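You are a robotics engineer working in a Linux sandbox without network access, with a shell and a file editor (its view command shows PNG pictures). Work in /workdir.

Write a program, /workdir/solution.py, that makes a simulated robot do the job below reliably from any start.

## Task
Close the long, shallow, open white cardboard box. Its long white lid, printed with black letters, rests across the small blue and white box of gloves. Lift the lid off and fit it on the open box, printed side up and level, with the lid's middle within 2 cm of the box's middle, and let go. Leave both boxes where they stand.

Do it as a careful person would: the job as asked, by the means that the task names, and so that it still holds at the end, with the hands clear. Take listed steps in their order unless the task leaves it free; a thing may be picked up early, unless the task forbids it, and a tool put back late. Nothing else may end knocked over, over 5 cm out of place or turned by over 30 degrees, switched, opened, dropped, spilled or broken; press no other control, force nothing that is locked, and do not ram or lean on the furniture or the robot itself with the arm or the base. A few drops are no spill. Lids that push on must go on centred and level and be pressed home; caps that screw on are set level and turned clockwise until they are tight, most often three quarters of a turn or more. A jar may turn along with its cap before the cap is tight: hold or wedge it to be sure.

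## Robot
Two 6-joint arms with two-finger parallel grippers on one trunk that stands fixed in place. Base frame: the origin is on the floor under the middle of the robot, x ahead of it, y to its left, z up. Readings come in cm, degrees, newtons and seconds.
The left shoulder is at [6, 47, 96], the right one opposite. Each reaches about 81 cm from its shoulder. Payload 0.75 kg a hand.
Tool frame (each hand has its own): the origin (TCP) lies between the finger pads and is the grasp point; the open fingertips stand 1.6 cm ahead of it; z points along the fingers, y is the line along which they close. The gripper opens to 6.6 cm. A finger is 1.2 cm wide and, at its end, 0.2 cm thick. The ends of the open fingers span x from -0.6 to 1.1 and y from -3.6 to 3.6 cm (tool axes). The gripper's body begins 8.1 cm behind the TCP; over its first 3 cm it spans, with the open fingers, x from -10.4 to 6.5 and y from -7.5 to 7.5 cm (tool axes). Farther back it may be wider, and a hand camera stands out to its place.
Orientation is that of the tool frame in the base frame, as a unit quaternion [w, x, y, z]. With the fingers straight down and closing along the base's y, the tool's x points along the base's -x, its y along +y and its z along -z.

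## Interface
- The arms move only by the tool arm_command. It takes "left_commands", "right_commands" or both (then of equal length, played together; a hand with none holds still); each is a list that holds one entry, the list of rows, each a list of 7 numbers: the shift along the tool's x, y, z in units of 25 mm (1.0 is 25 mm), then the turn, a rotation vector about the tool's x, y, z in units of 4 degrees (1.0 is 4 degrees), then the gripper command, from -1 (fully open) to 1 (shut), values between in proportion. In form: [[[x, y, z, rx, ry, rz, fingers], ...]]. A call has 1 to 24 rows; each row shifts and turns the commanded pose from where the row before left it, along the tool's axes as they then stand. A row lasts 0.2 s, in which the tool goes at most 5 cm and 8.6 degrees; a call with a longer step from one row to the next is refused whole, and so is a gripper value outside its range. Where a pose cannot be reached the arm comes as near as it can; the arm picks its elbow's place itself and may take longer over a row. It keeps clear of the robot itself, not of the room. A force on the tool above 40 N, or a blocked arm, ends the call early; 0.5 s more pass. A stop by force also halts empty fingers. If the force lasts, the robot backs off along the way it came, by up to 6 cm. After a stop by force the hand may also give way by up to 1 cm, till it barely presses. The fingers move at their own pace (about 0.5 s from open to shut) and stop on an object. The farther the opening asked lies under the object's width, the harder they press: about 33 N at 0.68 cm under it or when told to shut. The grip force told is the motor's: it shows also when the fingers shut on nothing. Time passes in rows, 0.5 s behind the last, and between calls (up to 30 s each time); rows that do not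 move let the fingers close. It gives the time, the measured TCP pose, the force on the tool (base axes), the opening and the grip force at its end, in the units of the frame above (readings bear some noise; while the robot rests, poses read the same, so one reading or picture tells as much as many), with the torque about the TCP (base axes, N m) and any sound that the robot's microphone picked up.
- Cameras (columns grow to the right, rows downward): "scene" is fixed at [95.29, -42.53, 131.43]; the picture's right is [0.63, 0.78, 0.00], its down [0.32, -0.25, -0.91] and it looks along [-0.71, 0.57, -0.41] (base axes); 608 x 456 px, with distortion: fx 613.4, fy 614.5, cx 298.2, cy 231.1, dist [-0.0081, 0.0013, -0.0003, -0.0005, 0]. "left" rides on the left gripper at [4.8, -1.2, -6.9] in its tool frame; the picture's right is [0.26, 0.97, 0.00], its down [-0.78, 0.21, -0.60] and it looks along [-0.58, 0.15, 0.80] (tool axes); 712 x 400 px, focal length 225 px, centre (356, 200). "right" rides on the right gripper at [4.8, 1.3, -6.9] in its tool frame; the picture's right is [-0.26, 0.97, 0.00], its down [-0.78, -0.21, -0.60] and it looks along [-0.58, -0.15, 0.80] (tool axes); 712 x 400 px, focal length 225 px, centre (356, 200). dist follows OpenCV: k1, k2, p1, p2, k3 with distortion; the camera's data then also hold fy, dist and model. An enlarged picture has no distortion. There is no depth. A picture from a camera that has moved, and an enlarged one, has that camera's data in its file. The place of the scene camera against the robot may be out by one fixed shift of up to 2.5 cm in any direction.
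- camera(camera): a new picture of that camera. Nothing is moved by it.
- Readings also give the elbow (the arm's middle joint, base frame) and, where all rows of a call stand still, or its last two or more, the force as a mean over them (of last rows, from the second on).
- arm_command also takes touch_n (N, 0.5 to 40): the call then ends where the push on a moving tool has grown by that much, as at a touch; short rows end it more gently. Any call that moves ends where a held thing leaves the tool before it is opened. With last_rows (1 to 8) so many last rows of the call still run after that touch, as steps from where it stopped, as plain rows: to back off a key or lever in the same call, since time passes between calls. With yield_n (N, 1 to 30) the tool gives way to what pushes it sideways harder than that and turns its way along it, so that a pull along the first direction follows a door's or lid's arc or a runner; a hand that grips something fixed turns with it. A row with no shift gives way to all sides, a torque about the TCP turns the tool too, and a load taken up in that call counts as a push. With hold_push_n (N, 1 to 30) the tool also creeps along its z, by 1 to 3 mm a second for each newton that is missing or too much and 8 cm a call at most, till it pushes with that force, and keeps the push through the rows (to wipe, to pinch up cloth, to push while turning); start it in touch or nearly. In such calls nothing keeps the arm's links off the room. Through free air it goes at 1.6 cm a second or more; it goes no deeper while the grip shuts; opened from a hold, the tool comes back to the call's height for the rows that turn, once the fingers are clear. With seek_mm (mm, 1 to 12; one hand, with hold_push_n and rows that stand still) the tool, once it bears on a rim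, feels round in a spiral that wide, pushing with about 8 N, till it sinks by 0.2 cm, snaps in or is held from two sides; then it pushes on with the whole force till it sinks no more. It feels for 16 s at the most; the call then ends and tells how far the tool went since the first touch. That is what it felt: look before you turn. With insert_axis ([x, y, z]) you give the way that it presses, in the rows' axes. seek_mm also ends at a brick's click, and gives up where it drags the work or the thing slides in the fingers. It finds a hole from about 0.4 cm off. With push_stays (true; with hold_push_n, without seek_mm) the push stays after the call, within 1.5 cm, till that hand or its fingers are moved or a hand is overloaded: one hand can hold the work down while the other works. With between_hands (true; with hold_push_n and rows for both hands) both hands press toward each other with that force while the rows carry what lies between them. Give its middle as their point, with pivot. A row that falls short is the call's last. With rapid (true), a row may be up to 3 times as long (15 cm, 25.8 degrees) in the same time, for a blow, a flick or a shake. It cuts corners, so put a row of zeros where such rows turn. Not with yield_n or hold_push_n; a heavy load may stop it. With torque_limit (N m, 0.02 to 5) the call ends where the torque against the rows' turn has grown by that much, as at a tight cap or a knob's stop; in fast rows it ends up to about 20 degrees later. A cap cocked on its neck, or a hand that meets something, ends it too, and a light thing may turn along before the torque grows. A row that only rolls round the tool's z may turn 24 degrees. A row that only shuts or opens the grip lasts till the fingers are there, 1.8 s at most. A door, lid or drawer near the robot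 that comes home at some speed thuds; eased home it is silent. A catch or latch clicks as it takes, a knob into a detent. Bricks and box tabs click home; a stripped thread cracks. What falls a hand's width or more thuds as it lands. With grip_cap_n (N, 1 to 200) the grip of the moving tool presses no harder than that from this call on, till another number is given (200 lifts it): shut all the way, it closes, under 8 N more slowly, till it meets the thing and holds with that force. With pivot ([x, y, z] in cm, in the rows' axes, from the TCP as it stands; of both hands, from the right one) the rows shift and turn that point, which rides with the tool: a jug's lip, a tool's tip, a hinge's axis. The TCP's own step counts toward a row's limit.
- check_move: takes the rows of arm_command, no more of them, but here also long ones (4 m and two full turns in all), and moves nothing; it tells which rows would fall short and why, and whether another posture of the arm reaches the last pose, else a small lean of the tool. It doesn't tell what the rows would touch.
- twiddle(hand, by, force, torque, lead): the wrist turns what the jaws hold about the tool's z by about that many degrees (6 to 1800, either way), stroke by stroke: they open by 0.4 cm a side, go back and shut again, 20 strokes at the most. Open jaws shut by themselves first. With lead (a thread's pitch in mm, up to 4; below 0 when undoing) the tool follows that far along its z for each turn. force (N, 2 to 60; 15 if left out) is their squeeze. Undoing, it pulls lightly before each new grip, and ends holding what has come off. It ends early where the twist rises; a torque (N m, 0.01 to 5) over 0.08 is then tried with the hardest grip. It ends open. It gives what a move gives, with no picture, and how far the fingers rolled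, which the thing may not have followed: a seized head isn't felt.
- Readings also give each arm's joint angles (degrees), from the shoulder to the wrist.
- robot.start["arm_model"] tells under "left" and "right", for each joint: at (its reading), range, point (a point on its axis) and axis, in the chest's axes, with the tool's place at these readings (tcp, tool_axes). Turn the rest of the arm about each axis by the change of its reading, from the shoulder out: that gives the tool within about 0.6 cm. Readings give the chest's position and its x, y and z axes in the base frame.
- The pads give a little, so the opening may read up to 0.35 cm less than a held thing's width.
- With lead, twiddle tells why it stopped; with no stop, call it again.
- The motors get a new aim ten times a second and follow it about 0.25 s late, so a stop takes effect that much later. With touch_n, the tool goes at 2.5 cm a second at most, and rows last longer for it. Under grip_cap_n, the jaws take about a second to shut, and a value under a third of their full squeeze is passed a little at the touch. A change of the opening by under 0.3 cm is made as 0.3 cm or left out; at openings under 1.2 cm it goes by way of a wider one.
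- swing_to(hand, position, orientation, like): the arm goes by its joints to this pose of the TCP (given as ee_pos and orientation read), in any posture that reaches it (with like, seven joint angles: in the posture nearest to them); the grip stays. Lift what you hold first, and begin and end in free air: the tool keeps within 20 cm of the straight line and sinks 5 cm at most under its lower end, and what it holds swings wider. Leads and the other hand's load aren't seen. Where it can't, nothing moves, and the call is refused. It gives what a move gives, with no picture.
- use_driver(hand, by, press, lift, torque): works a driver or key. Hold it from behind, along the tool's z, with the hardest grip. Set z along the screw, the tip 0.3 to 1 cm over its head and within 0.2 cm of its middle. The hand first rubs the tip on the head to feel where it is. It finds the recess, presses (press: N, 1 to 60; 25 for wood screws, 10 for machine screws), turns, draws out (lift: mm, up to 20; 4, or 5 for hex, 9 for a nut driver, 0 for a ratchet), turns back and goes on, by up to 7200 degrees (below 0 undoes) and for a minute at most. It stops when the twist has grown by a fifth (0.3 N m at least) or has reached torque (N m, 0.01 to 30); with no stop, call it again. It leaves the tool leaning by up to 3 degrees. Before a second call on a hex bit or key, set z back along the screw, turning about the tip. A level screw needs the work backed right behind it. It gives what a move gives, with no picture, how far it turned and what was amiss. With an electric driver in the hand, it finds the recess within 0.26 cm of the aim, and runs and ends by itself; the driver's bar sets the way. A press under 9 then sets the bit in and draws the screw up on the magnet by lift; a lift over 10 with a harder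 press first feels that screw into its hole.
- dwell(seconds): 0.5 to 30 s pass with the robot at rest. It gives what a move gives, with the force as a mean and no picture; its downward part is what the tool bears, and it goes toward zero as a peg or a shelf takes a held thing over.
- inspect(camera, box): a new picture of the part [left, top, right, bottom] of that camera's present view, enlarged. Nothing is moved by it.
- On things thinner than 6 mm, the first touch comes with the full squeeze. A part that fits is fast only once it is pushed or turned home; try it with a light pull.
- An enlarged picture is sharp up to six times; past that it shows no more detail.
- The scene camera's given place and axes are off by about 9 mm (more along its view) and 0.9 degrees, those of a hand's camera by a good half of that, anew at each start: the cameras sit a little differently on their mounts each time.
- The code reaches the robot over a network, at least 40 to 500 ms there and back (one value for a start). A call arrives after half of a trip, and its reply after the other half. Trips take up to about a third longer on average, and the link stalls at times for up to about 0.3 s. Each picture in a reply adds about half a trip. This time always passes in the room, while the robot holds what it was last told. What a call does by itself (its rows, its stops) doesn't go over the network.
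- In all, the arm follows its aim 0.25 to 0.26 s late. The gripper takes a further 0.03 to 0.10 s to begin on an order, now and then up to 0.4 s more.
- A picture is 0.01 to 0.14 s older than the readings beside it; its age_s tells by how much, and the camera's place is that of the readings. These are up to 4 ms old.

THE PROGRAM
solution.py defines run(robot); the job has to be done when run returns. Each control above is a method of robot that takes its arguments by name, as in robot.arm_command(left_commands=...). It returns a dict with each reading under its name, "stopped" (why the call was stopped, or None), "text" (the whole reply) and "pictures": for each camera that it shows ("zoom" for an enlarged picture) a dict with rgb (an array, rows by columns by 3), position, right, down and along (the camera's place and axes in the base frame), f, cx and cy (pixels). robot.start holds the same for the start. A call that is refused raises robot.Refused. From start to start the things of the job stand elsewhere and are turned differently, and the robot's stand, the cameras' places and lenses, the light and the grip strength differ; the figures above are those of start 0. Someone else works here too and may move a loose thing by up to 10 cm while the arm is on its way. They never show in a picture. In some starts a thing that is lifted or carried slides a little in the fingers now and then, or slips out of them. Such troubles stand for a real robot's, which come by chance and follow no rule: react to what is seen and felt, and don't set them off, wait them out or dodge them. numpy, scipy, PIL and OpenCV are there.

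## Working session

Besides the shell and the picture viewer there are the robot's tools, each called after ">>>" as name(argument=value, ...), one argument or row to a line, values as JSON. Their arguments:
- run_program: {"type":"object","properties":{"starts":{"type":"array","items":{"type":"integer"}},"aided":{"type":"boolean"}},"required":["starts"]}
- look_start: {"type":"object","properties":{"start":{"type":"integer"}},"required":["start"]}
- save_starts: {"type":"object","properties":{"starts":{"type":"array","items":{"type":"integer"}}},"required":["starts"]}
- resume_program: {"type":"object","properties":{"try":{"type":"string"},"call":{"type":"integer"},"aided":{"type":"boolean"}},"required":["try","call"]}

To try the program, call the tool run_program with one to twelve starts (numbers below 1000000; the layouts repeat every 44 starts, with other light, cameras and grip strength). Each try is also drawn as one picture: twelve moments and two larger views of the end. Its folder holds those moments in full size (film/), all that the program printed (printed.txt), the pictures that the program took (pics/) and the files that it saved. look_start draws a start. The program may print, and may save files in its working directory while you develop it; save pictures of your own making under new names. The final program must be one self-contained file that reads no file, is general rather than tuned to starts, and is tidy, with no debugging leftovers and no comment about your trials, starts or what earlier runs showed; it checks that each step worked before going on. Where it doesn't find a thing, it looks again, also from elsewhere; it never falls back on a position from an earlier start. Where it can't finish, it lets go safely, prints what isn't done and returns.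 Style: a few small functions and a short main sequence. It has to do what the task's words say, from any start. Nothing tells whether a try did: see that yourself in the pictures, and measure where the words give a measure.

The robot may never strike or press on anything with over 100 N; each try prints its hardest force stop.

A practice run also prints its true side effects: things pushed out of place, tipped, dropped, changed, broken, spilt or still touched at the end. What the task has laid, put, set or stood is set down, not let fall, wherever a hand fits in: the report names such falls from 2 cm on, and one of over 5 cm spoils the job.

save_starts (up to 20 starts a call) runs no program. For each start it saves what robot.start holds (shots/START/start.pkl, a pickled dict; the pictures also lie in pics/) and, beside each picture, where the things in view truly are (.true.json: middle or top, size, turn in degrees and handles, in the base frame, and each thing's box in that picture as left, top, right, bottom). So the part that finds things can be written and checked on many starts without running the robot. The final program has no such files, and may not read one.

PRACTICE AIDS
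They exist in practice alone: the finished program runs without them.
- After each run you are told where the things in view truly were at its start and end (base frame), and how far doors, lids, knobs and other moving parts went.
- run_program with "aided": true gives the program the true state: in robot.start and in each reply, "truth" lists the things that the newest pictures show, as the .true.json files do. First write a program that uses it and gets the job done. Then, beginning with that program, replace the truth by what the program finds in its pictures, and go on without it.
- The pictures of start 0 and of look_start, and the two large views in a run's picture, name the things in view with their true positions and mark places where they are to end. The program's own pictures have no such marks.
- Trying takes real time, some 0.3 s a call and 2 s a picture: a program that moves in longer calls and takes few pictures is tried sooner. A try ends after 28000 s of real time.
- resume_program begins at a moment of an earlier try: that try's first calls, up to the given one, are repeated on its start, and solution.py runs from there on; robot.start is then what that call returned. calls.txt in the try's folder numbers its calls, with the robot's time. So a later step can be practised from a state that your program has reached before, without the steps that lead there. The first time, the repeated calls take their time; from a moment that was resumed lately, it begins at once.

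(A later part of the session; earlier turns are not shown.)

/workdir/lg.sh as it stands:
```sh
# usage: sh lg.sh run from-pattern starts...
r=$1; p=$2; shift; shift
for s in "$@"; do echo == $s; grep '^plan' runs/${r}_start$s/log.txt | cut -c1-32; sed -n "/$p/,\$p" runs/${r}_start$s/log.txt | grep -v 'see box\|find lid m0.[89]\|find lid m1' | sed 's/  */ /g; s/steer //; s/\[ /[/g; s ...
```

```bash
cd /workdir; for s in 0 3 8; do echo == $s; grep '^plan' runs/020_start$s/log.txt | cut -c1-32; sed -n '/steer/,$p' runs/020_start$s/log.txt | grep -v 'see box\|find lid m0.[89]\|find lid m1' | sed 's/  */ /g; s/steer //; s/\[ /[/g; s/ \]/]/g' | tail -n +4 | head -11| cut -c1-200; done; tail -4 runs/020_start5/log.txt; tail -5 runs/020_start5/calls.txt
```

```text
== 0
plan left ((0, -15, -1), 0) [53.
 far [1.26 -0.78 1.82] near [1.37 -0.4 4.54] -0.6 4.4 10.8 gap 0.43 w 3.15 bite 3.0 L[46.4 18.9 98.1] y10 t12 z[93.9 102.2] B[44.8 19.5] y-170
 far [1.18 -0.79 -0.01] near [1.41 -0.43 4.01] -0.6 6.5 9.0 gap 0.38 w 3.14 bite 3.0 L[46.4 18.9 96.9] y10 t11 z[92.2 101.5] B[44.8 19.5] y-170
 far [-0.19 0.29 -0.02] near [0.04 -0.56 3.92] 1.4 6.3 9.6 gap 0.22 w 3.14 bite 3.0 L[45.0 19.2 96.8] y12 t11 z[92.1 101.4] B[44.6 19.7] y-169
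 far [-0.35 0.27 -0.12] near [-0.23 -0.55 2.66] 1.3 4.4 0.6 gap 2.15 w 3.22 bite 3.1 L[44.6 19.3 96.2] y12 t5 z[93.1 99.3] B[44.4 19.7] y-169
 far [0.54 -0.46 4.52] near [0.55 -0.4 5.19] -0.1 1.1 9.8 gap 0.71 w 3.2 bite 3.0 L[45.5 18.9 99.7] y10 t10 z[96.7 102.8] B[44.4 19.7] y-169
 far [1.27 -0.77 1.98] near [1.37 -0.46 4.69] -0.5 4.3 10.3 gap 0.27 w 3.18 bite 3.0 L[46.3 18.8 98.2] y10 t11 z[94.1 102.3] B[44.4 19.7] y-169
 far [1.2 -1.14 0.41] near [1.42 -0.66 4.29] -0.8 6.2 9.0 gap 0.65 w 3.18 bite 3.0 L[46.4 18.6 97.2] y9 t11 z[92.7 101.8] B[44.4 19.7] y-169
 far [-0.22 0.44 -0.14] near [-0. -0.42 3.65] 1.4 6.1 10.0 gap 0.22 w 3.18 bite 3.0 L[44.9 19.2 96.6] y12 t12 z[92.0 101.2] B[44.4 19.7] y-169
 far [-0.3 0.26 -0.1] near [-0.18 -0.54 2.64] 1.3 4.4 0.5 gap 2.15 w 3.28 bite 3.1 L[44.7 19.3 96.2] y12 t4 z[93.1 99.2] B[44.4 19.7] y-169
 far [0.59 -0.59 4.1] near [0.61 -0.39 5.41] -0.3 2.1 9.2 gap 0.92 w 3.22 bite 3.0 L[45.6 18.8 99.6] y10 t9 z[96.3 102.9] B[44.4 19.7] y-169
 far [1.24 -0.93 2.32] near [1.33 -0.59 4.87] -0.5 4.1 9.9 gap 0.30 w 3.22 bite 2.9 L[46.3 18.7 98.5] y10 t11 z[94.5 102.5] B[44.4 19.7] y-169
== 3
plan right ((0, 0, -1), 0) [ 44.
 far [0.97 -0.83 0.78] near [1.18 -0.53 4.68] -0.5 6.3 9.4 gap 1.43 w 2.96 bite 3.4 L[53.7 19.6 97.5] y28 t11 z[93.0 102.0] B[52.2 20.0] y28
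 far [1.33 -0.59 2.65] near [1.4 -0.4 4.91] -0.3 3.6 10.3 gap 0.64 w 2.96 bite 3.4 L[53.8 19.9 98.5] y28 t10 z[94.8 102.3] B[52.2 20.0] y28
 far [1.01 -1.21 -0.48] near [1.23 -0.62 3.36] -1.0 6.2 9.6 gap 0.63 w 2.96 bite 3.5 L[53.9 19.5 96.2] y27 t11 z[91.7 100.7] B[52.2 20.0] y28
 far [-0.33 0.39 -1.11] near [-0.08 -0.45 3.01] 1.4 6.6 9.5 gap 1.19 w 2.96 bite 3.4 L[52.3 19.6 95.7] y30 t11 z[91.1 100.3] B[50.9 19.9] y30
 far [-0.39 0.66 -0.44] near [-0.16 -0.31 3.54] 1.6 6.4 10.0 gap 0.61 w 2.96 bite 3.4 L[52.1 19.7 96.3] y30 t11 z[91.7 100.9] B[50.9 19.9] y30
 far [-0.4 0.29 -0.14] near [-0.16 -0.54 3.94] 1.3 6.5 0.5 gap 2.10 w 2.96 bite 3.4 L[52.1 19.7 96.7] y30 t6 z[93.1 100.3] B[50.9 19.9] y30
 far [0.59 -0.57 4.59] near [0.59 -0.27 5.2] -0.5 1.0 10.2 gap 0.55 w 2.96 bite 3.4 L[53.0 19.5 99.7] y28 t10 z[96.7 102.6] B[50.9 20.0] y30
 far [1.15 -1.33 2.12] near [1.24 -0.66 4.62] -1.1 4.0 9.7 gap 0.43 w 2.96 bite 3.5 L[53.9 19.4 98.2] y27 t10 z[94.3 102.0] B[50.9 20.0] y30
 far [1.17 -0.9 0.01] near [1.37 -0.48 3.79] -0.7 6.1 10.1 gap 0.05 w 2.96 bite 3.4 L[53.9 19.7 96.7] y28 t11 z[92.2 101.2] B[50.9 20.0] y30
 far [-0.37 0.4 -1.23] near [-0.11 -0.5 2.98] 1.4 6.8 9.3 gap 1.34 w 2.96 bite 3.4 L[52.3 19.6 95.6] y30 t11 z[91.0 100.3] B[49.8 19.7] y32
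 far [-0.44 0.65 -0.81] near [-0.18 -0.36 3.31] 1.6 6.6 9.8 gap 0.95 w 2.96 bite 3.4 L[52.1 19.7 96.0] y30 t11 z[91.3 100.7] B[49.8 19.7] y32
== 8
plan left ((0, -30, -1), 0) [ 48
 far [1.11 -0.83 1.68] near [1.23 -0.4 4.48] -0.7 4.5 10.2 gap 0.47 w 3.17 bite 2.6 L[45.6 16.7 97.9] y8 t11 z[93.8 102.1] B[44.2 17.5] y8
 far [1.19 -1.13 0.32] near [1.4 -0.53 4.17] -1.0 6.2 9.4 gap 0.47 w 3.16 bite 2.7 L[45.8 16.6 97.1] y8 t11 z[92.5 101.7] B[44.2 17.5] y8
 far [-0.27 0.37 -0.08] near [-0.05 -0.41 3.76] 1.3 6.2 9.9 gap 0.14 w 3.16 bite 2.7 L[44.3 17.1 96.7] y10 t11 z[92.0 101.4] B[43.9 17.7] y9
 far [-0.44 0.08 -0.08] near [-0.33 -0.66 2.61] 1.2 4.3 1.2 gap 2.30 w 3.22 bite 2.8 L[44.0 17.1 96.1] y10 t5 z[93.0 99.3] B[43.7 17.7] y9
 far [0.76 -0.47 4.42] near [0.77 -0.41 5.1] -0.1 1.1 10.5 gap 0.75 w 3.22 bite 2.7 L[45.1 16.8 99.6] y8 t10 z[96.5 102.8] B[43.8 17.7] y9
 far [1.19 -0.99 1.92] near [1.3 -0.55 4.68] -0.7 4.4 9.9 gap 0.25 w 3.22 bite 2.7 L[45.7 16.6 98.2] y8 t11 z[94.1 102.3] B[43.8 17.7] y9
 far [1.25 -1.05 0.49] near [1.47 -0.57 4.34] -0.8 6.2 8.9 gap 0.71 w 3.21 bite 2.7 L[45.9 16.6 97.3] y8 t11 z[92.7 101.8] B[43.8 17.7] y9
 far [1.28 -0.7 -0.14] near [1.5 -0.46 3.85] -0.4 6.4 9.9 gap 0.29 w 3.21 bite 2.7 L[45.9 16.8 96.7] y8 t12 z[92.0 101.4] B[43.8 17.7] y9
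 far [-0.32 0.26 -0.01] near [-0.12 -0.46 3.67] 1.2 5.9 10.0 gap 0.16 w 3.2 bite 2.7 L[44.2 17.0 96.7] y10 t11 z[92.1 101.3] B[43.7 17.7] y9
 far [-0.37 -0.02 -0.02] near [-0.25 -0.61 2.86] 0.9 4.6 -0.3 gap 2.29 w 3.28 bite 2.8 L[44.0 17.1 96.3] y9 t5 z[93.1 99.4] B[43.7 17.7] y9
 far [0.7 -0.62 4.12] near [0.72 -0.45 5.11] -0.3 1.6 10.9 gap 0.87 w 3.26 bite 2.7 L[45.0 16.7 99.5] y8 t11 z[96.1 102.8] B[43.7 17.7] y9
10 near m0.86 v0.00 off [ 0.16 -0.21  0.07] ypr 0.6 1.4 0.2
11 near m0.80 v0.00 off [ 0.02 -0.02  0.04] ypr -0.0 0.9 0.0
pinched 35.4 [ 23.99 -18.81  97.82] s6 w 3.22 26.9 L[41.0 -18.0 98.3] y0 t0 z[96.6 99.9] B[40.1 21.8] y179
swivelled 40.3 [28.28 -5.2  97.72] s4 w 3.19 26.6 L[42.2 -13.9 98.3] y-33 t1 z[96.6 100.0] B[40.1 21.8] y179
32 40.3 s arm_command
33 42.2 s arm_command
34 43.6 s arm_command
35 45.7 s arm_command
36 49.0 s swing_to
```

```bash
cd /workdir; sh lg.sh 020 opened 2 4 6 7; for s in 2 4 6 7; do sed -n '/opened/,$p' runs/020_start$s/log.txt | grep 'find lid' | sed 's/\[.*off/off/' | tr '\n' ';'; echo; done
```

```text
== 2
plan left ((0, -30, -1), -20) [5
plan left ((-3, 0, 1), 0) [53.9 
opened 107.2 [47.37 13.5 98.32] s10 w 6.6 0.1 L[65.0 16.6 94.0] y-3 t7 z[90.2 97.9] B[64.6 16.7] y-4
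tilted 110.9 [48.69 13.42 98.09] s40 w 6.6 0.0 L[64.9 16.5 94.3] y-3 t8 z[90.2 98.4] B[64.5 16.5] y-3
out 112.4 [46.11 13.47 97.06] s44 w 6.6 0.0 L[65.0 16.5 93.4] y-3 t5 z[90.2 96.6] B[64.5 16.5] y-3
end [-0.12 0.19 1.92] ypr 2.5 5.3 0.0 L[65.0 16.5 93.4] y-3 t5 z[90.2 96.6] B[64.5 16.5] y-3
31 find lid m0.76 sat0.00 [65.34 15.12 95.37] ypr -5.8 4.1 4.2 off [-0.17 -0.28 -0.32]
before 122.5 [48.01 13.53 95.4] s42 w 6.6 0.1 L[65.0 16.5 93.4] y-3 t5 z[90.2 96.6] B[64.5 16.5] y-3
touch 123.8 [48.01 13.8 95.1] s42 w 6.6 0.0 L[65.0 16.5 93.4] y-3 t5 z[90.2 96.6] B[64.6 16.5] y-3
closed 129.8 [48.04 13.7 95.21] s41 w 5.78 8.4 L[65.0 16.4 93.4] y-3 t5 z[90.2 96.5] B[64.8 16.5] y-3
rock 131.8 [47.71 13.96 93.91] s37 w 4.96 0.0 L[65.1 16.6 92.3] y-3 t1 z[90.2 94.3] B[65.0 16.5] y-3
open 133.3 [47.73 13.95 93.93] s37 w 6.49 0.0 L[65.1 16.6 91.9] y-3 t0 z[90.2 93.5] B[65.0 16.5] y-3
away 135.0 [44.81 14.01 95.38] s38 w 6.56 0.1 L[65.1 16.6 91.9] y-3 t0 z[90.2 93.5] B[65.0 16.5] y-3
32 find lid m0.00 sat0.09 
end [-0.09 0.42 0.34] ypr 2.3 0.1 0.1 L[65.1 16.6 91.9] y-3 t0 z[90.2 93.5] B[65.0 16.5] y-3
== 4
plan left ((0, -30, -1), -20) [4
plan left ((0, 30, 1), 0) [43.85
opened 117.6 [21.87 26.38 97.35] s14 w 6.6 0.0 L[39.0 19.5 94.3] y-21 t8 z[90.2 98.4] B[38.7 19.6] y-21
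tilted 121.4 [23.07 26.94 96.48] s45 w 6.6 0.1 L[39.1 19.6 93.9] y-22 t7 z[90.2 97.6] B[38.7 19.7] y-22
out 123.0 [20.44 27.48 96.72] s49 w 6.6 0.0 L[39.1 19.5 93.4] y-21 t5 z[90.2 96.6] B[38.7 19.7] y-22
end [0.22 0.09 1.79] ypr 0.9 4.8 0.2 L[39.1 19.5 93.4] y-21 t5 z[90.2 96.6] B[38.7 19.7] y-22
before 133.7 [22.3 25.72 94.55] s45 w 6.6 0.0 L[39.4 19.4 93.4] y-21 t5 z[90.2 96.6] B[38.9 19.6] y-22
touch 134.9 [22.34 25.42 94.03] s45 w 6.6 0.0 L[39.6 19.3 93.4] y-21 t5 z[90.2 96.6] B[39.1 19.5] y-22
closed 141.0 [22.39 25.39 94.08] s44 w 6.19 7.0 L[39.5 19.3 93.3] y-21 t5 z[90.2 96.5] B[39.3 19.5] y-21
rock 142.7 [22.35 25.53 93.85] s41 w 6.24 8.3 L[39.7 19.5 93.4] y-20 t5 z[90.2 96.6] B[39.5 19.7] y-20
rock 144.7 [22.16 25.68 93.53] s36 w 6.29 10.0 L[39.8 19.7 93.3] y-19 t5 z[90.2 96.5] B[39.6 19.9] y-19
rock 146.8 [21.67 26.17 92.35] s33 w 5.07 0.2 L[39.9 19.9 92.0] y-19 t0 z[90.2 93.8] B[39.8 19.9] y-19
open 148.3 [21.9 26.24 92.79] s31 w 6.32 0.0 L[39.9 19.9 92.0] y-19 t0 z[90.2 93.7] B[39.8 19.9] y-19
away 150.0 [18.5 26.19 94.12] s32 w 6.58 0.1 L[39.9 19.9 91.9] y-19 t0 z[90.2 93.5] B[39.8 19.9] y-19
34 find lid m0.76 sat0.00 [39.34 19.34 95.03] ypr -19.0 2.1 1.9 off [-0.26 -1.31 -0.26]
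end [0.62 0.76 0.31] ypr 3.2 -0.2 0.2 L[39.9 19.9 91.9] y-19 t0 z[90.2 93.5] B[39.8 19.9] y-19
== 6
plan right ((0, 0, -1), 0) [ 48.
opened 75.3 [27.42 6.93 98.35] s11 w 6.58 0.4 L[43.9 12.2 94.2] y22 t8 z[90.2 98.2] B[43.5 12.1] y-158
tilted 79.3 [28.5 7.45 97.17] s42 w 6.58 0.2 L[43.8 12.2 93.9] y22 t7 z[90.1 97.7] B[43.1 12.0] y-158
out 80.8 [26.25 6.6 96.7] s46 w 6.55 0.0 L[41.8 11.6 93.5] y22 t6 z[90.1 96.9] B[41.1 11.3] y-158
end [-2.08 0.27 2.12] ypr 1.4 6.0 0.5 L[41.8 11.5 93.5] y22 t6 z[90.1 96.9] B[41.1 11.3] y-158
before 92.2 [25.17 5.26 95.27] s42 w 6.58 0.0 L[41.1 11.3 93.4] y22 t5 z[90.2 96.6] B[40.4 11.1] y-158
touch 93.4 [25.29 5.46 95.39] s42 w 6.58 0.4 L[41.3 11.4 93.4] y22 t5 z[90.2 96.6] B[40.6 11.2] y-158
closed 95.6 [25.35 5.59 95.41] s41 w 5.14 5.1 L[41.6 11.6 93.4] y22 t5 z[90.2 96.6] B[41.1 11.4] y-158
open 97.6 [25.34 5.59 95.41] s41 w 6.6 0.1 L[41.6 11.6 93.4] y22 t5 z[90.2 96.6] B[41.1 11.5] y-158
away 99.3 [22.8 4.6 96.57] s42 w 6.6 0.1 L[41.3 11.5 93.4] y22 t5 z[90.2 96.6] B[40.8 11.3] y-158
end [-2.6 0.37 1.94] ypr 1.5 5.4 0.4 L[41.3 11.5 93.4] y22 t5 z[90.2 96.6] B[40.8 11.3] y-158
before 110.5 [25.44 5.35 95.59] s42 w 6.6 0.0 L[41.3 11.5 93.4] y22 t5 z[90.2 96.6] B[40.8 11.3] y-158
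touch 111.9 [25.3 5.57 95.03] s42 w 6.6 0.2 L[41.3 11.5 93.4] y22 t5 z[90.2 96.6] B[40.8 11.3] y-158
closed 118.0 [25.39 5.63 95.09] s41 w 5.74 5.6 L[41.1 11.5 93.4] y22 t5 z[90.2 96.5] B[40.9 11.4] y-158
rock 120.3 [25.4 5.08 94.34] s38 w 5.02 0.3 L[41.4 11.4 92.6] y22 t2 z[90.2 94.9] B[41.3 11.5] y-158
open 121.9 [25.4 5.06 94.3] s38 w 6.6 0.0 L[41.4 11.4 91.9] y22 t0 z[90.2 93.5] B[41.3 11.5] y-158
away 123.6 [22.55 4.02 95.17] s38 w 6.6 0.0 L[41.4 11.4 91.9] y22 t0 z[90.2 93.5] B[41.3 11.5] y-158
28 find lid m0.00 sat0.00 
end [-2.71 0.29 0.48] ypr 1.6 0.3 0.3 L[41.4 11.4 91.9] y22 t0 z[90.2 93.5] B[41.3 11.5] y-158
== 7
plan left ((0, -15, -1), 0) [58.
opened 91.3 [33.6 23.71 98.98] s8 w 6.57 0.1 L[51.6 27.2 94.2] y8 t8 z[90.2 98.2] B[51.3 27.1] y8
tilted 95.5 [34.94 23.47 98.2] s40 w 6.57 0.2 L[51.4 26.9 94.0] y9 t7 z[90.2 97.9] B[51.0 26.9] y8
out 97.2 [32.17 22.76 98.51] s42 w 6.57 0.1 L[51.4 26.9 93.4] y9 t5 z[90.2 96.6] B[51.0 26.9] y8
end [-0.29 0.16 1.78] ypr 2.2 4.9 0.0 L[51.4 26.9 93.4] y9 t5 z[90.2 96.6] B[51.0 26.9] y8
before 109.6 [34.65 23.72 96.41] s40 w 6.57 0.4 L[51.6 27.0 93.4] y9 t5 z[90.2 96.6] B[51.2 26.9] y8
touch 111.1 [34.66 24. 95.29] s40 w 6.57 1.1 L[51.7 27.0 93.4] y9 t5 z[90.2 96.5] B[51.3 26.9] y8
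closed 117.4 [34.7 23.9 95.35] s39 w 6.31 4.8 L[51.6 26.8 93.4] y8 t5 z[90.2 96.5] B[51.4 26.8] y8
rock 119.6 [34.4 23.97 94.63] s37 w 5.09 0.3 L[51.9 26.9 92.4] y8 t2 z[90.2 94.7] B[51.8 26.9] y8
open 121.2 [34.38 24.02 94.55] s37 w 6.57 0.1 L[51.9 26.9 91.9] y8 t0 z[90.2 93.5] B[51.8 26.9] y8
away 123.1 [31.3 24.22 96.71] s37 w 6.57 0.1 L[51.9 26.9 91.9] y8 t0 z[90.2 93.5] B[51.8 26.9] y8
26 find lid m0.00 sat0.00 
end [0.02 0.06 0.3] ypr 1.5 -0.0 0.0 L[51.9 26.9 91.9] y8 t0 z[90.2 93.5] B[51.8 26.9] y8
29 find lid m0.91 sat0.19 off [-0.47 -0.59  0.14];30 find lid m0.82 sat0.00 off [ 0.09  0.81 -0.35];31 find lid m0.76 sat0.00 off [-0.17 -0.28 -0.32];32 find lid m0.00 sat0.09  ;32 find lid m0.93 sat0.09 off [ 0.41  0.29 -3.21];
31 find lid m0.97 sat0.00 off [-0.13 -0.18 -0.12];32 find lid m0.95 sat0.00 off [-0.38 -0.44 -0.55];33 find lid m0.90 sat0.00 off [ 0.43 -0.29  0.7 ];34 find lid m0.76 sat0.00 off [-0.26 -1.31 -0.26];34 find lid m0.98 sat0.00 off [ 0.76 -0.06 -2.99];
22 find lid m0.86 sat0.00 off [-2.47 -0.16  0.37];23 find lid m0.96 sat0.00 off [-1.08 -1.19 -0.35];24 find lid m0.98 sat0.01 off [-0.2   0.18 -0.24];25 find lid m0.86 sat0.00 off [-0.48  0.08 -0.44];26 find lid m0.94 sat0.00 off [-0.23 -1.18  0.09];27 find lid m0.92 sat0.03 off [-0.35  0.08 -0.19];28 find lid m0.00 sat0.00  ;28 find lid m0.96 sat0.00 off [ 0.25 -0.14 -3.04];
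23 find lid m0.95 sat0.00 off [-0.62 -0.52 -0.14];24 find lid m0.86 sat0.00 off [0.6  0.42 0.68];25 find lid m0.82 sat0.00 off [-0.12  0.28 -0.84];26 find lid m0.00 sat0.00  ;26 find lid m0.93 sat0.00 off [ 0.64  0.08 -3.  ];
```

View /workdir/runs/020_start5/film.png

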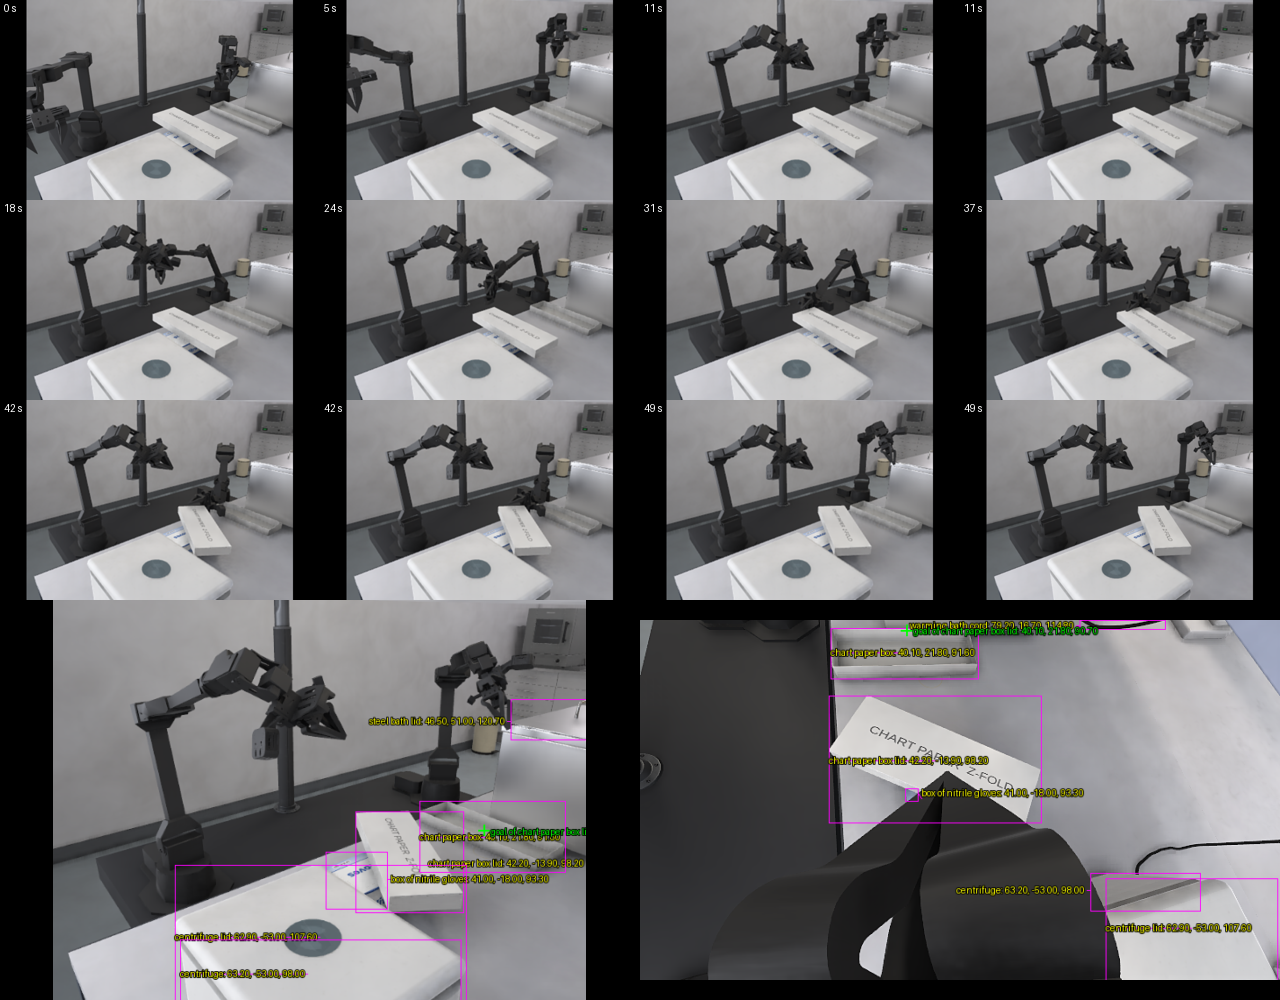

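```bash
cd /workdir; ls; ls dev; wc dev/main.py; cat dev/main.py | sed -n 1,420p
```

```text
__pycache__
dev
lg.sh
mk.sh
pics
runs
shots
solution.py
start0
summ.py
base.py
draw.py
e1.py
e2.py
e3.py
ed.py
fing.py
gaps.py
hooks.py
layouts.py
main.py
reach.py
refind.py
sheet.py
shim.py
tplan.py
tsee.py
tv.py
tv2.py
tvant.py
vis.py
  784  4938 37584 dev/main.py
"""Close the chart paper box."""
import collections
import itertools

import cv2
import numpy as np
from scipy.ndimage import gaussian_filter1d
from scipy.spatial.transform import Rotation as Rot

LID = np.array([35.8, 13.0, 3.3])
BOX = np.array([35.0, 12.2, 3.2])
GLOVES = np.array([12.2, 21.5, 6.6])
CARD = 0.3
NEAR_END = LID * [-0.5, 0, -0.5]
BENCH_Z = 90.0
LID_Z, RIM_Z = BENCH_Z + GLOVES[2] + LID[2], BENCH_Z + BOX[2]
SIDE = {"left": 1, "right": -1}
OPENING, FINGERTIP = 6.6, 1.6
BITE = 1.4
inv, norm = np.linalg.inv, np.linalg.norm
rng = np.random.default_rng(0)


class Trouble(Exception):
    """A step did not work."""


def note(what, **kwargs):  # DEV
    pass  # DEV


# ---------------------------------------------------------------- geometry

def frame(position=(0, 0, 0), turn=(0, 0, 0)):
    """4x4 poses from positions (cm) and rotation vectors (degrees); both may be batches."""
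    position, turn = np.broadcast_arrays(np.asarray(position, float), np.asarray(turn, float))
    pose = np.tile(np.eye(4), position.shape[:-1] + (1, 1))
    matrices = Rot.from_rotvec(turn.reshape(-1, 3).copy(), degrees=True).as_matrix()
    pose[..., :3, :3], pose[..., :3, 3] = matrices.reshape(position.shape + (3,)), position
    return pose


def from_axes(position, x, y, z):
    pose = frame(position)
    pose[:3, :3] = Rot.from_matrix(np.c_[x, y, z]).as_matrix()
    return pose


def turn_of(pose):
    return Rot.from_matrix(pose[:3, :3]).as_rotvec(degrees=True)


def turned_about(point, turn):
    return frame(point, turn) @ frame(-np.asarray(point, float))


def between(a, b, share):
    return frame(a[:3, 3] + share * (b[:3, 3] - a[:3, 3]), turn_of(a)) @ frame(turn=share * turn_of(inv(a) @ b))


def apply(pose, points):
    offset = pose[..., None, :3, 3] if np.ndim(points) > 1 else pose[..., :3, 3]
    return np.asarray(points, float) @ np.swapaxes(pose[..., :3, :3], -1, -2) + offset


def unit(v):
    return v / (norm(v, axis=-1, keepdims=True) + 1e-9)


def tilt(pose):
    return np.degrees(np.arccos(np.clip(pose[2, 2], -1, 1)))


def corners(size, z=0.0):
    """Corners of a carton at height z, anticlockwise; its origin is the middle of its top."""
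    return np.c_[np.array([[1, 1], [-1, 1], [-1, -1], [1, -1]]) * size[:2] / 2, np.full(4, z)]


def gap(a, b):
    """How far the lid's corners at pose a lie from those at pose b, at most."""
    return norm(apply(a, corners(LID)) - apply(b, corners(LID)), axis=1).max()


# ---------------------------------------------------------------- seeing

class View:
    """A grey picture with its camera."""

    def __init__(self, picture, mount_error):
        self.grey = picture["rgb"].astype(np.float32).mean(2)
        self.dark = 0.42 * np.percentile(self.grey, 85)
        self.f, self.centre = picture["f"], np.array([picture["cx"], picture["cy"]]) - 0.5
        self.pose = from_axes(*(picture[k] for k in ("position", "right", "down", "along"))) @ mount_error
        self.picture = picture  # DEV

    @property
    def eye(self):
        return self.pose[:3, 3]

    def slopes(self):
        """The brightness gradient as complex numbers, near 1 in size on any edge and 0 on the dark arms."""
        gy, gx = np.gradient(cv2.GaussianBlur(self.grey, (0, 0), 1.0))
        lit = cv2.dilate(self.grey, np.ones((5, 5))) > self.dark
        return np.complex64(lit * (gx + 1j * gy) / np.sqrt(gx * gx + gy * gy + 3))

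    def project(self, pose, points):
        p = apply(inv(self.pose) @ pose, points)
        return p[..., :2] / np.maximum(p[..., 2:], 0.5) * self.f + self.centre

    def levelling(self, pose):
        """The turn about the camera that makes this pose level: it undoes the camera's tilt error."""
        return turned_about(self.eye, unit(np.cross(pose[:3, 2], [0, 0, 1])) * tilt(pose))


def sample(image, uv, outside=0.0):
    flat = uv.reshape(-1, uv.shape[-2], 2).astype(np.float32)
    parts = [cv2.remap(image, flat[i:i + 30000], None, cv2.INTER_LINEAR, borderValue=outside)
             for i in range(0, len(flat), 30000)]
    return np.concatenate(parts).reshape(uv.shape[:-1] + image.shape[2:])


def carton_edges(size, eye):
    """Edges of the lid or box that face the eye: (start, end, sign of the brightness step to their left)."""
    top, foot, inner = corners(size), corners(size, -size[2]), corners(size - 2 * CARD)
    facing = np.cross(np.roll(top, -1, 0) - top, eye - top)[:, 2] < 0
    edges = []
    for i, j in zip(range(4), (1, 2, 3, 0)):
        if facing[i] or eye[2] > 0:
            edges.append((top[i], top[j], int(eye[2] > 4 and (size is BOX or not facing[i]))))
        if facing[i]:
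            edges.append((foot[i], foot[j], int(size is BOX)))
        if facing[i] or facing[j]:
            edges.append((top[j], foot[j], 0))
        if size is BOX:
            edges.append((inner[i], inner[j], -1))
    return edges


def finger_edges(width):
    """Outline of the fingers' ends in the tool frame, as the hand's own camera sees it."""
    edges = []
    for s in (1, -1):
        line = np.array([[1.31, 1.51, -1.4], [0.73, 0.15, 1.6], [0.73, 0, 1.6], [-0.26, 0, 1.6], [-1.68, 0.37, -2.4]])
        line = (line + [0, width / 2, 0]) * [1, s, 1]
        edges += [(line[i], line[i + 1], 0) for i in (0, 2, 3)]
    return edges


def behind_lid(points, eye, lid):
    p, e = apply(inv(lid), points), apply(inv(lid), eye)
    t = np.stack([LID * [-0.5, -0.5, -1] - 0.25 - p, LID * [0.5, 0.5, 0] + 0.25 - p]) / (e - p + 1e-9)
    return np.maximum(t.min(0).max(1), 0) < t.max(0).min(1)


def edge_steps(view, edges, pose, reach, cover):
    """Cut the edges into pieces and find the brightness steps within reach (px) across each.
    Gives the steps' offsets and strengths, each piece's weight, its offset per change of pose, and the share in view."""
    pieces, signs, weight = [], [], []
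    for a, b, sign in edges:
        n = 2 + int(norm(b - a) / 3.5)
        cuts = np.linspace(a, b, n + 1)
        pieces += list(zip(cuts[:-1], cuts[1:]))
        signs += [sign] * n
        weight += [np.clip(5 / n, 0.5, 1)] * n
    pieces, signs, weight = np.array(pieces), np.array(signs), np.array(weight)
    middle = pieces.mean(1)
    a, b = view.project(pose, pieces[:, 0]), view.project(pose, pieces[:, 1])
    left = unit(b - a)[:, ::-1] * [1, -1]
    offsets = np.arange(-reach - 2, reach + 2.1, 0.5)
    line = a[:, None] + (b - a)[:, None] * np.linspace(0.08, 0.92, 20)[:, None]
    strip = sample(view.grey, line[:, None] + offsets[:, None, None] * left[:, None, None], np.nan)
    seen = strip[:, np.abs(offsets) <= 4].max(1).min(1) > view.dark
    if cover is not None:
        seen &= ~behind_lid(apply(pose, middle), view.eye, cover)
    slope = np.nan_to_num(2 * gaussian_filter1d(strip.mean(2), 1.5, order=1, mode="nearest"))
    size = np.abs(slope)
    before, after = np.roll(size, 1, 1), np.roll(size, -1, 1)
    peak = (size >= before) & (size > after)
    strength = peak * size ** 2 / (size ** 2 + 4.0) * np.where(slope * signs[:, None] < 0, 0.2, 1)
    place = offsets + peak * 0.25 * (before - after) / np.minimum(before + after - 2 * size, -1e-6)
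    moved = view.project(pose @ frame(0.01 * np.eye(6)[:, :3], 0.01 * np.eye(6)[:, 3:]), middle)
    jacobian = ((moved - view.project(pose, middle)) * left).sum(2).T / 0.01
    use = seen & (norm(b - a, axis=1) > 5)
    return place[use], strength[use], weight[use], jacobian[use], seen.mean()


def best_change(place, strength, jacobian, prior, reach):
    """Random search for the change of pose that puts the most edge pieces on steps."""
    grid, rows, best = np.arange(-reach, reach + 0.1, 0.5), np.arange(len(place)), np.zeros((1, 6))
    for width in reach * np.array([0.3, 0.2, 0.15, 0.1, 0.07]):
        blur = np.exp(-0.5 * ((place[:, None] - grid[:, None]) / (0.7 * max(width, 1))) ** 2)
        table = (strength[:, None] * blur).max(2)
        scatter = inv(jacobian.T @ jacobian / len(place) / (0.6 * width) ** 2 + prior * (0.3 * reach / width) ** 2)
        tries = best[:, None] + rng.multivariate_normal(np.zeros(6), scatter, (len(best), 3000 // len(best)))
        tries = tries.reshape(-1, 6)
        index = np.clip(np.rint(2 * (tries @ jacobian.T + reach)), 0, len(grid) - 1).astype(int)
        best = tries[np.argsort(0.3 * (tries @ prior * tries).sum(1) - table[rows, index].sum(1))[:30]]
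    return best[0]


def fit(view, edges_from, pose, reach, spread=(2, 2, 2, 5, 5, 5), cover=None):
    """Move the pose (by about spread at most) until the model's edges lie on the picture's.
    Gives the pose, how well the edges in view match (0 to 1), and the share of them in view."""
    prior, change = np.diag(1 / np.square(spread)), np.zeros(6)
    for reach in (reach, reach // 2 + 1, 3, 2):
        edges = edges_from(apply(inv(pose), view.eye))
        place, strength, weight, jacobian, in_view = edge_steps(view, edges, pose, reach, cover)
        if len(place) < 6:
            return pose, 0.0, in_view
        change = best_change(place, strength * weight[:, None], jacobian, prior, reach) if reach > 3 else np.zeros(6)
        for _ in range(4):
            match = strength * np.exp(-0.5 * ((place - (jacobian @ change)[:, None]) / 1.2) ** 2)
            pull = jacobian.T * match.max(1) * weight
            change = np.linalg.solve(pull @ jacobian + prior, pull @ place[np.arange(len(place)), match.argmax(1)])
        pose = pose @ frame(change[:3], change[3:])
    return pose, np.average(match.max(1), weights=weight), in_view


def climb(view, edges, poses, blur, turns=1.5, doubt=lambda poses: 0):
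    """Let many guessed poses climb to where the edges lie on the picture's; gives the best distinct ones."""
    starts, ends, signs = map(np.array, zip(*edges))
    signed, weight = np.abs(signs) > 0, norm(ends - starts, axis=1) ** 0.4
    field = np.dstack([view.slopes(), view.slopes() ** 2]).view(np.float32)
    px_per_cm = view.f / norm(apply(poses[:99], (starts + ends) / 2) - view.eye, axis=2).mean()

    def rate(poses):
        a, b = view.project(poses, starts), view.project(poses, ends)
        seen = sample(blurred, a[..., None, :] + (b - a)[..., None, :] * np.linspace(0.04, 0.96, 12)[:, None]).mean(-2)
        left = unit(b - a) @ [1j, -1]
        agree = np.where(signed, seen[..., :2] @ [1, 1j] * -left.conj(), seen[..., 2:] @ [1, 1j] * left.conj() ** 2)
        return np.sqrt(np.maximum(agree.real, 0)) @ weight / weight.sum() - doubt(poses)

    pivot = frame((starts + ends).mean(0) / 2)
    for cm, count in ((1.2, 300), (0.8, 200), (0.6, 150), (0.4, 100), (0.3, 100), (0.2, 100)):
        blurred = cv2.GaussianBlur(field, (0, 0), blur * cm * min(px_per_cm, 12))
        poses = poses[np.argsort(-rate(poses))[:count]]
        for _ in range(2):
            noise = rng.normal(size=(len(poses), 20, 6)) * cm * (np.arange(20) > 0)[:, None]
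            tries = poses[:, None] @ pivot @ frame(0.5 * noise[..., :3], turns * noise[..., 3:]) @ inv(pivot)
            poses = tries[np.arange(len(poses)), rate(tries).argmax(1)]
    best = []
    for pose in poses[np.argsort(-rate(poses))]:
        if len(best) < 10 and all(gap(pose, other) > 1.2 for other in best):
            best.append(pose)
    return best


def find(view, size, candidates, plausible, least):
    """Fit the lid or box from each candidate pose; gives the best plausible one, or None."""
    found = []
    for pose in candidates:
        reach = 4 + int(0.8 * view.f / norm(pose[:3, 3] - view.eye))
        pose, match, in_view = fit(view, lambda eye: carton_edges(size, eye), pose, reach)
        if plausible(pose) and in_view > 0.5:
            found.append((match * min(in_view + 0.25, 1), pose))
    match, pose = max(found, key=lambda f: f[0], default=(0, None))
    note("find", size=size, match=match, view=view, pose=pose)  # DEV
    return pose if match > least else None


def find_level(view, size, centre, radius, least, n=80000):
    """The lid or box lying level, turned any way, around a centre; the camera's own tilt is a little unsure."""
    poses = frame(centre + rng.uniform(-1, 1, (n, 3)) * [radius, radius, 0], rng.uniform(-90, 90, (n, 1)) * [0, 0, 1])
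    guesses = turned_about(view.eye, rng.normal(size=(n, 3)) * [3, 3, 0]) @ poses
    outline = [(a, b, int(size is LID)) for a, b in zip(corners(size), np.roll(corners(size), -1, 0))]
    return find(view, size, climb(view, outline, guesses, 1),
                lambda pose: tilt(pose) < 12 and abs((view.levelling(pose) @ pose)[2, 3] - centre[2]) < 3, least)


def find_lid(view, expected, cm, least):
    """The lid within about cm of the expected pose."""
    def plausible(pose):
        change = inv(expected) @ pose
        return norm(turn_of(change)[:2]) < 7 + 3 * cm and norm(apply(change, NEAR_END) - NEAR_END) < 3 * cm

    guesses = guesses_near(expected @ frame(NEAR_END), cm, 2.5 * cm) @ frame(-NEAR_END)
    candidates = climb(view, carton_edges(LID, apply(inv(expected), view.eye)), guesses, 0.5)
    note("expect", pose=expected)  # DEV
    return find(view, LID, [expected] + candidates, plausible, least)


def find_wall(view, lid):
    """The lid's pose from close up, where only its end wall shows: a plain face between four edges. None if unclear."""
    to_wall = frame(NEAR_END)
    face = np.array([[0, 1, 1], [0, -1, 1], [0, -1, -1], [0, 1, -1]]) * LID / 2
    edges = [(a, b, 0) for a, b in zip(face, np.roll(face, -1, 0))]
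    inside = np.array(list(itertools.product([0], np.linspace(-5.5, 5.5, 8), np.linspace(-1.4, 1.1, 8))))
    view.grey = cv2.medianBlur(view.grey, 5)
    busy = cv2.GaussianBlur(np.float32(np.abs(view.slopes()) > 0.7), (0, 0), 2)

    def doubt(walls):
        change = inv(lid @ to_wall) @ walls
        stray = np.square(change[..., :3, 3] / 8).sum(-1) + np.square(change[..., :3, :3] - np.eye(3)).sum((-1, -2)) * 2
        return stray + 2 * sample(busy, view.project(walls, inside)).mean(-1)

    found = []
    for wall in climb(view, edges, guesses_near(lid @ to_wall, 0.8, 1.5), 0.7, 0.7, doubt):
        wall, match, in_view = fit(view, lambda eye: edges, wall, 8, (0.5, 0.5, 0.5, 1.5, 0.7, 1.5))
        found.append((match * (in_view + 2) / 3 - doubt(wall), wall @ inv(to_wall)))
    match, pose = max(found, key=lambda f: f[0])
    note("near", view=view, pose=pose, match=match, in_view=0, off=inv(lid @ to_wall) @ pose @ to_wall)  # DEV
    return pose if match > 0.5 else None


def guesses_near(pose, cm, degrees, n=20000):
    return pose @ frame(rng.normal(size=(n, 3)) * cm, rng.normal(size=(n, 3)) * degrees)


def same_way(pose, like):
    """The carton looks alike turned by half a turn: take the pose that points like the other."""
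    return pose if pose[:3, 0] @ like[:3, 0] > 0 else pose @ frame(turn=[0, 0, 180])


# ---------------------------------------------------------------- moving

class Arm:
    """One arm with its gripper and camera."""

    def __init__(self, robot, name):
        self.robot, self.name, self.grip, self.reply = robot, name, 1.0, robot.start
        self.mount_error, self.mount_match = np.eye(4), 0.7
        self.whole = View(robot.start["pictures"][name], self.mount_error)
        self.mount = inv(self.pose) @ self.whole.pose

    @property
    def pose(self):
        pose = frame(self.reply[self.name + "_ee_pos"])
        pose[:3, :3] = Rot.from_quat(np.roll(self.reply[self.name + "_orientation"], -1)).as_matrix()
        return pose

    @property
    def width(self):
        return self.reply[self.name + "_width"]

    def play(self, rows, **options):
        for i in range(0, len(rows), 24):
            batch = [[*map(float, row), self.grip] for row in rows[i:i + 24]]
            self.reply = self.robot.arm_command(**{self.name + "_commands": [batch]}, **options)
            if self.reply["stopped"]:
                raise Trouble(self.reply["stopped"])

    def open_to(self, width, force=200):
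        self.grip = float(np.clip(1 - 2 * width / OPENING, -1, 1))
        self.play(np.zeros((3, 6)), grip_cap_n=force)

    def move(self, goal, step=1.5, tries=1, within=0.15):
        """Go straight toward the goal, step cm a row; each further try makes up for what the soft joints left over."""
        for _ in range(tries):
            way = inv(self.pose) @ goal
            shift, turn = way[:3, 3], turn_of(way)
            if norm(shift) < within and norm(turn) < 3 * within:
                return
            n = 1 + int(max(norm(shift) / step, norm(turn) / (2 * step)))
            self.play([np.r_[apply(frame(turn=-turn * i / n), shift) / 2.5, turn / 4] / n for i in range(n)])

    def displaced(self, now, goal):
        """The pose to command so that the tool, seen at now, gets to goal."""
        pose = goal @ inv(now) @ self.pose
        pose[:3, 3] = self.pose[:3, 3] + goal[:3, 3] - now[:3, 3]
        return pose

    def swing(self, goal, joints):
        quat = np.roll(Rot.from_matrix(goal[:3, :3]).as_quat(), 1)
        self.reply = self.robot.swing_to(hand=self.name, position=goal[:3, 3].tolist(), orientation=quat.tolist(),
                                         like=list(map(float, joints)))
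        if self.reply["stopped"]:
            raise Trouble(self.reply["stopped"])

    def look(self, points=None):
        """A picture from the hand's camera, enlarged to these points."""
        box = [0, 0, *self.whole.grey.shape[::-1]]
        if points is not None:
            uv = self.whole.project(self.whole.pose @ inv(self.pose @ self.mount @ self.mount_error), points)
            box = np.r_[np.clip(uv.min(0) - 20, 0, np.subtract(box[2:], 80)), np.clip(uv.max(0) + 20, 80, box[2:])]
        reply = self.robot.inspect(camera=self.name, box=[int(v) for v in box])
        note("look", arm=self, reply=reply)  # DEV
        return View(reply["pictures"]["zoom"], self.mount_error)

    def aimed(self, eye, points, right):
        """The tool pose that puts the camera at eye with the points high in the picture, clear of the fingers."""
        along = unit(np.mean(points, 0) - eye)
        down = unit(np.cross(along, right))
        camera = from_axes(eye, np.cross(down, along), down, along)
        highest = np.degrees(np.arctan2(*apply(inv(camera), points).T[1:])).min()
        return camera @ frame(turn=[max(-26, -39 - highest), 0, 0]) @ inv(self.mount)


def postures(name, poses):
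    """Joint angles along a path of tool poses, elbow up, and their least margin to the limits (degrees)."""
    side, upper, fore, hand, elbow_offset = SIDE[name], 30.58, 30.0, 19.97, 11.3
    poses = np.array(poses)
    x, y, z = (apply(poses, [0, 0, -hand]) - [6, 47 * side, 96]).T
    distance = np.sqrt(x * x + y * y + z * z)
    bend = np.degrees(np.arccos(np.clip((distance ** 2 - upper ** 2 - fore ** 2) / (2 * upper * fore), -1, 1)))
    waist, lean = np.degrees(np.arctan2(y, x)), np.degrees(np.arctan2(np.hypot(x, y), z)) - bend * 0.495
    forearm = Rot.from_euler("ZY", np.c_[waist, lean + bend - 90], degrees=True)
    tool = Rot.from_matrix(poses[:, :3, :3]) * Rot.from_euler("y", -90, degrees=True)
    wrist = (forearm.inv() * tool).as_euler("XYX", degrees=True)
    options = []
    for angles in (wrist, wrist * [1, -1, 1] - 180 * np.sign(wrist[0]) * [1, 0, 1]):
        roll, pitch, twist = np.unwrap(angles, period=360, axis=0).T
        joints = np.c_[-side * waist, lean - elbow_offset, 0 * x, bend + elbow_offset, -side * roll, pitch, -side * twist]
        margins = [175 - abs(roll), 175 - abs(twist), pitch + 105, 126 - pitch, abs(pitch), 70 - joints[:, 1],
                   5 * (upper + fore - distance), 3 * (np.hypot(x, y) - 11), 130 - abs(waist)]
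        options.append((joints, np.min(margins)))
    return max(options, key=lambda option: option[1])


def swing_to_view(arm, eye, target, length=(1, 0, 0)):
    """Aim the hand's camera at the target, with length across the picture."""
    poses = [arm.aimed(eye, [target], np.multiply(length, s)) for s in (1, -1)]
    pose = max(poses, key=lambda p: min(postures(arm.name, [p])[1], 20) - abs(postures(arm.name, [p])[0][0, 4]) / 30)
    arm.swing(pose, postures(arm.name, [pose])[0][0])


# ---------------------------------------------------------------- planning

def at_wall(hold, slope, tcp):
    """Tool pose in the lid's frame, with the fingers one above the other, sloping toward the foot of its -x wall."""
    across, skew, camera_side = hold
```

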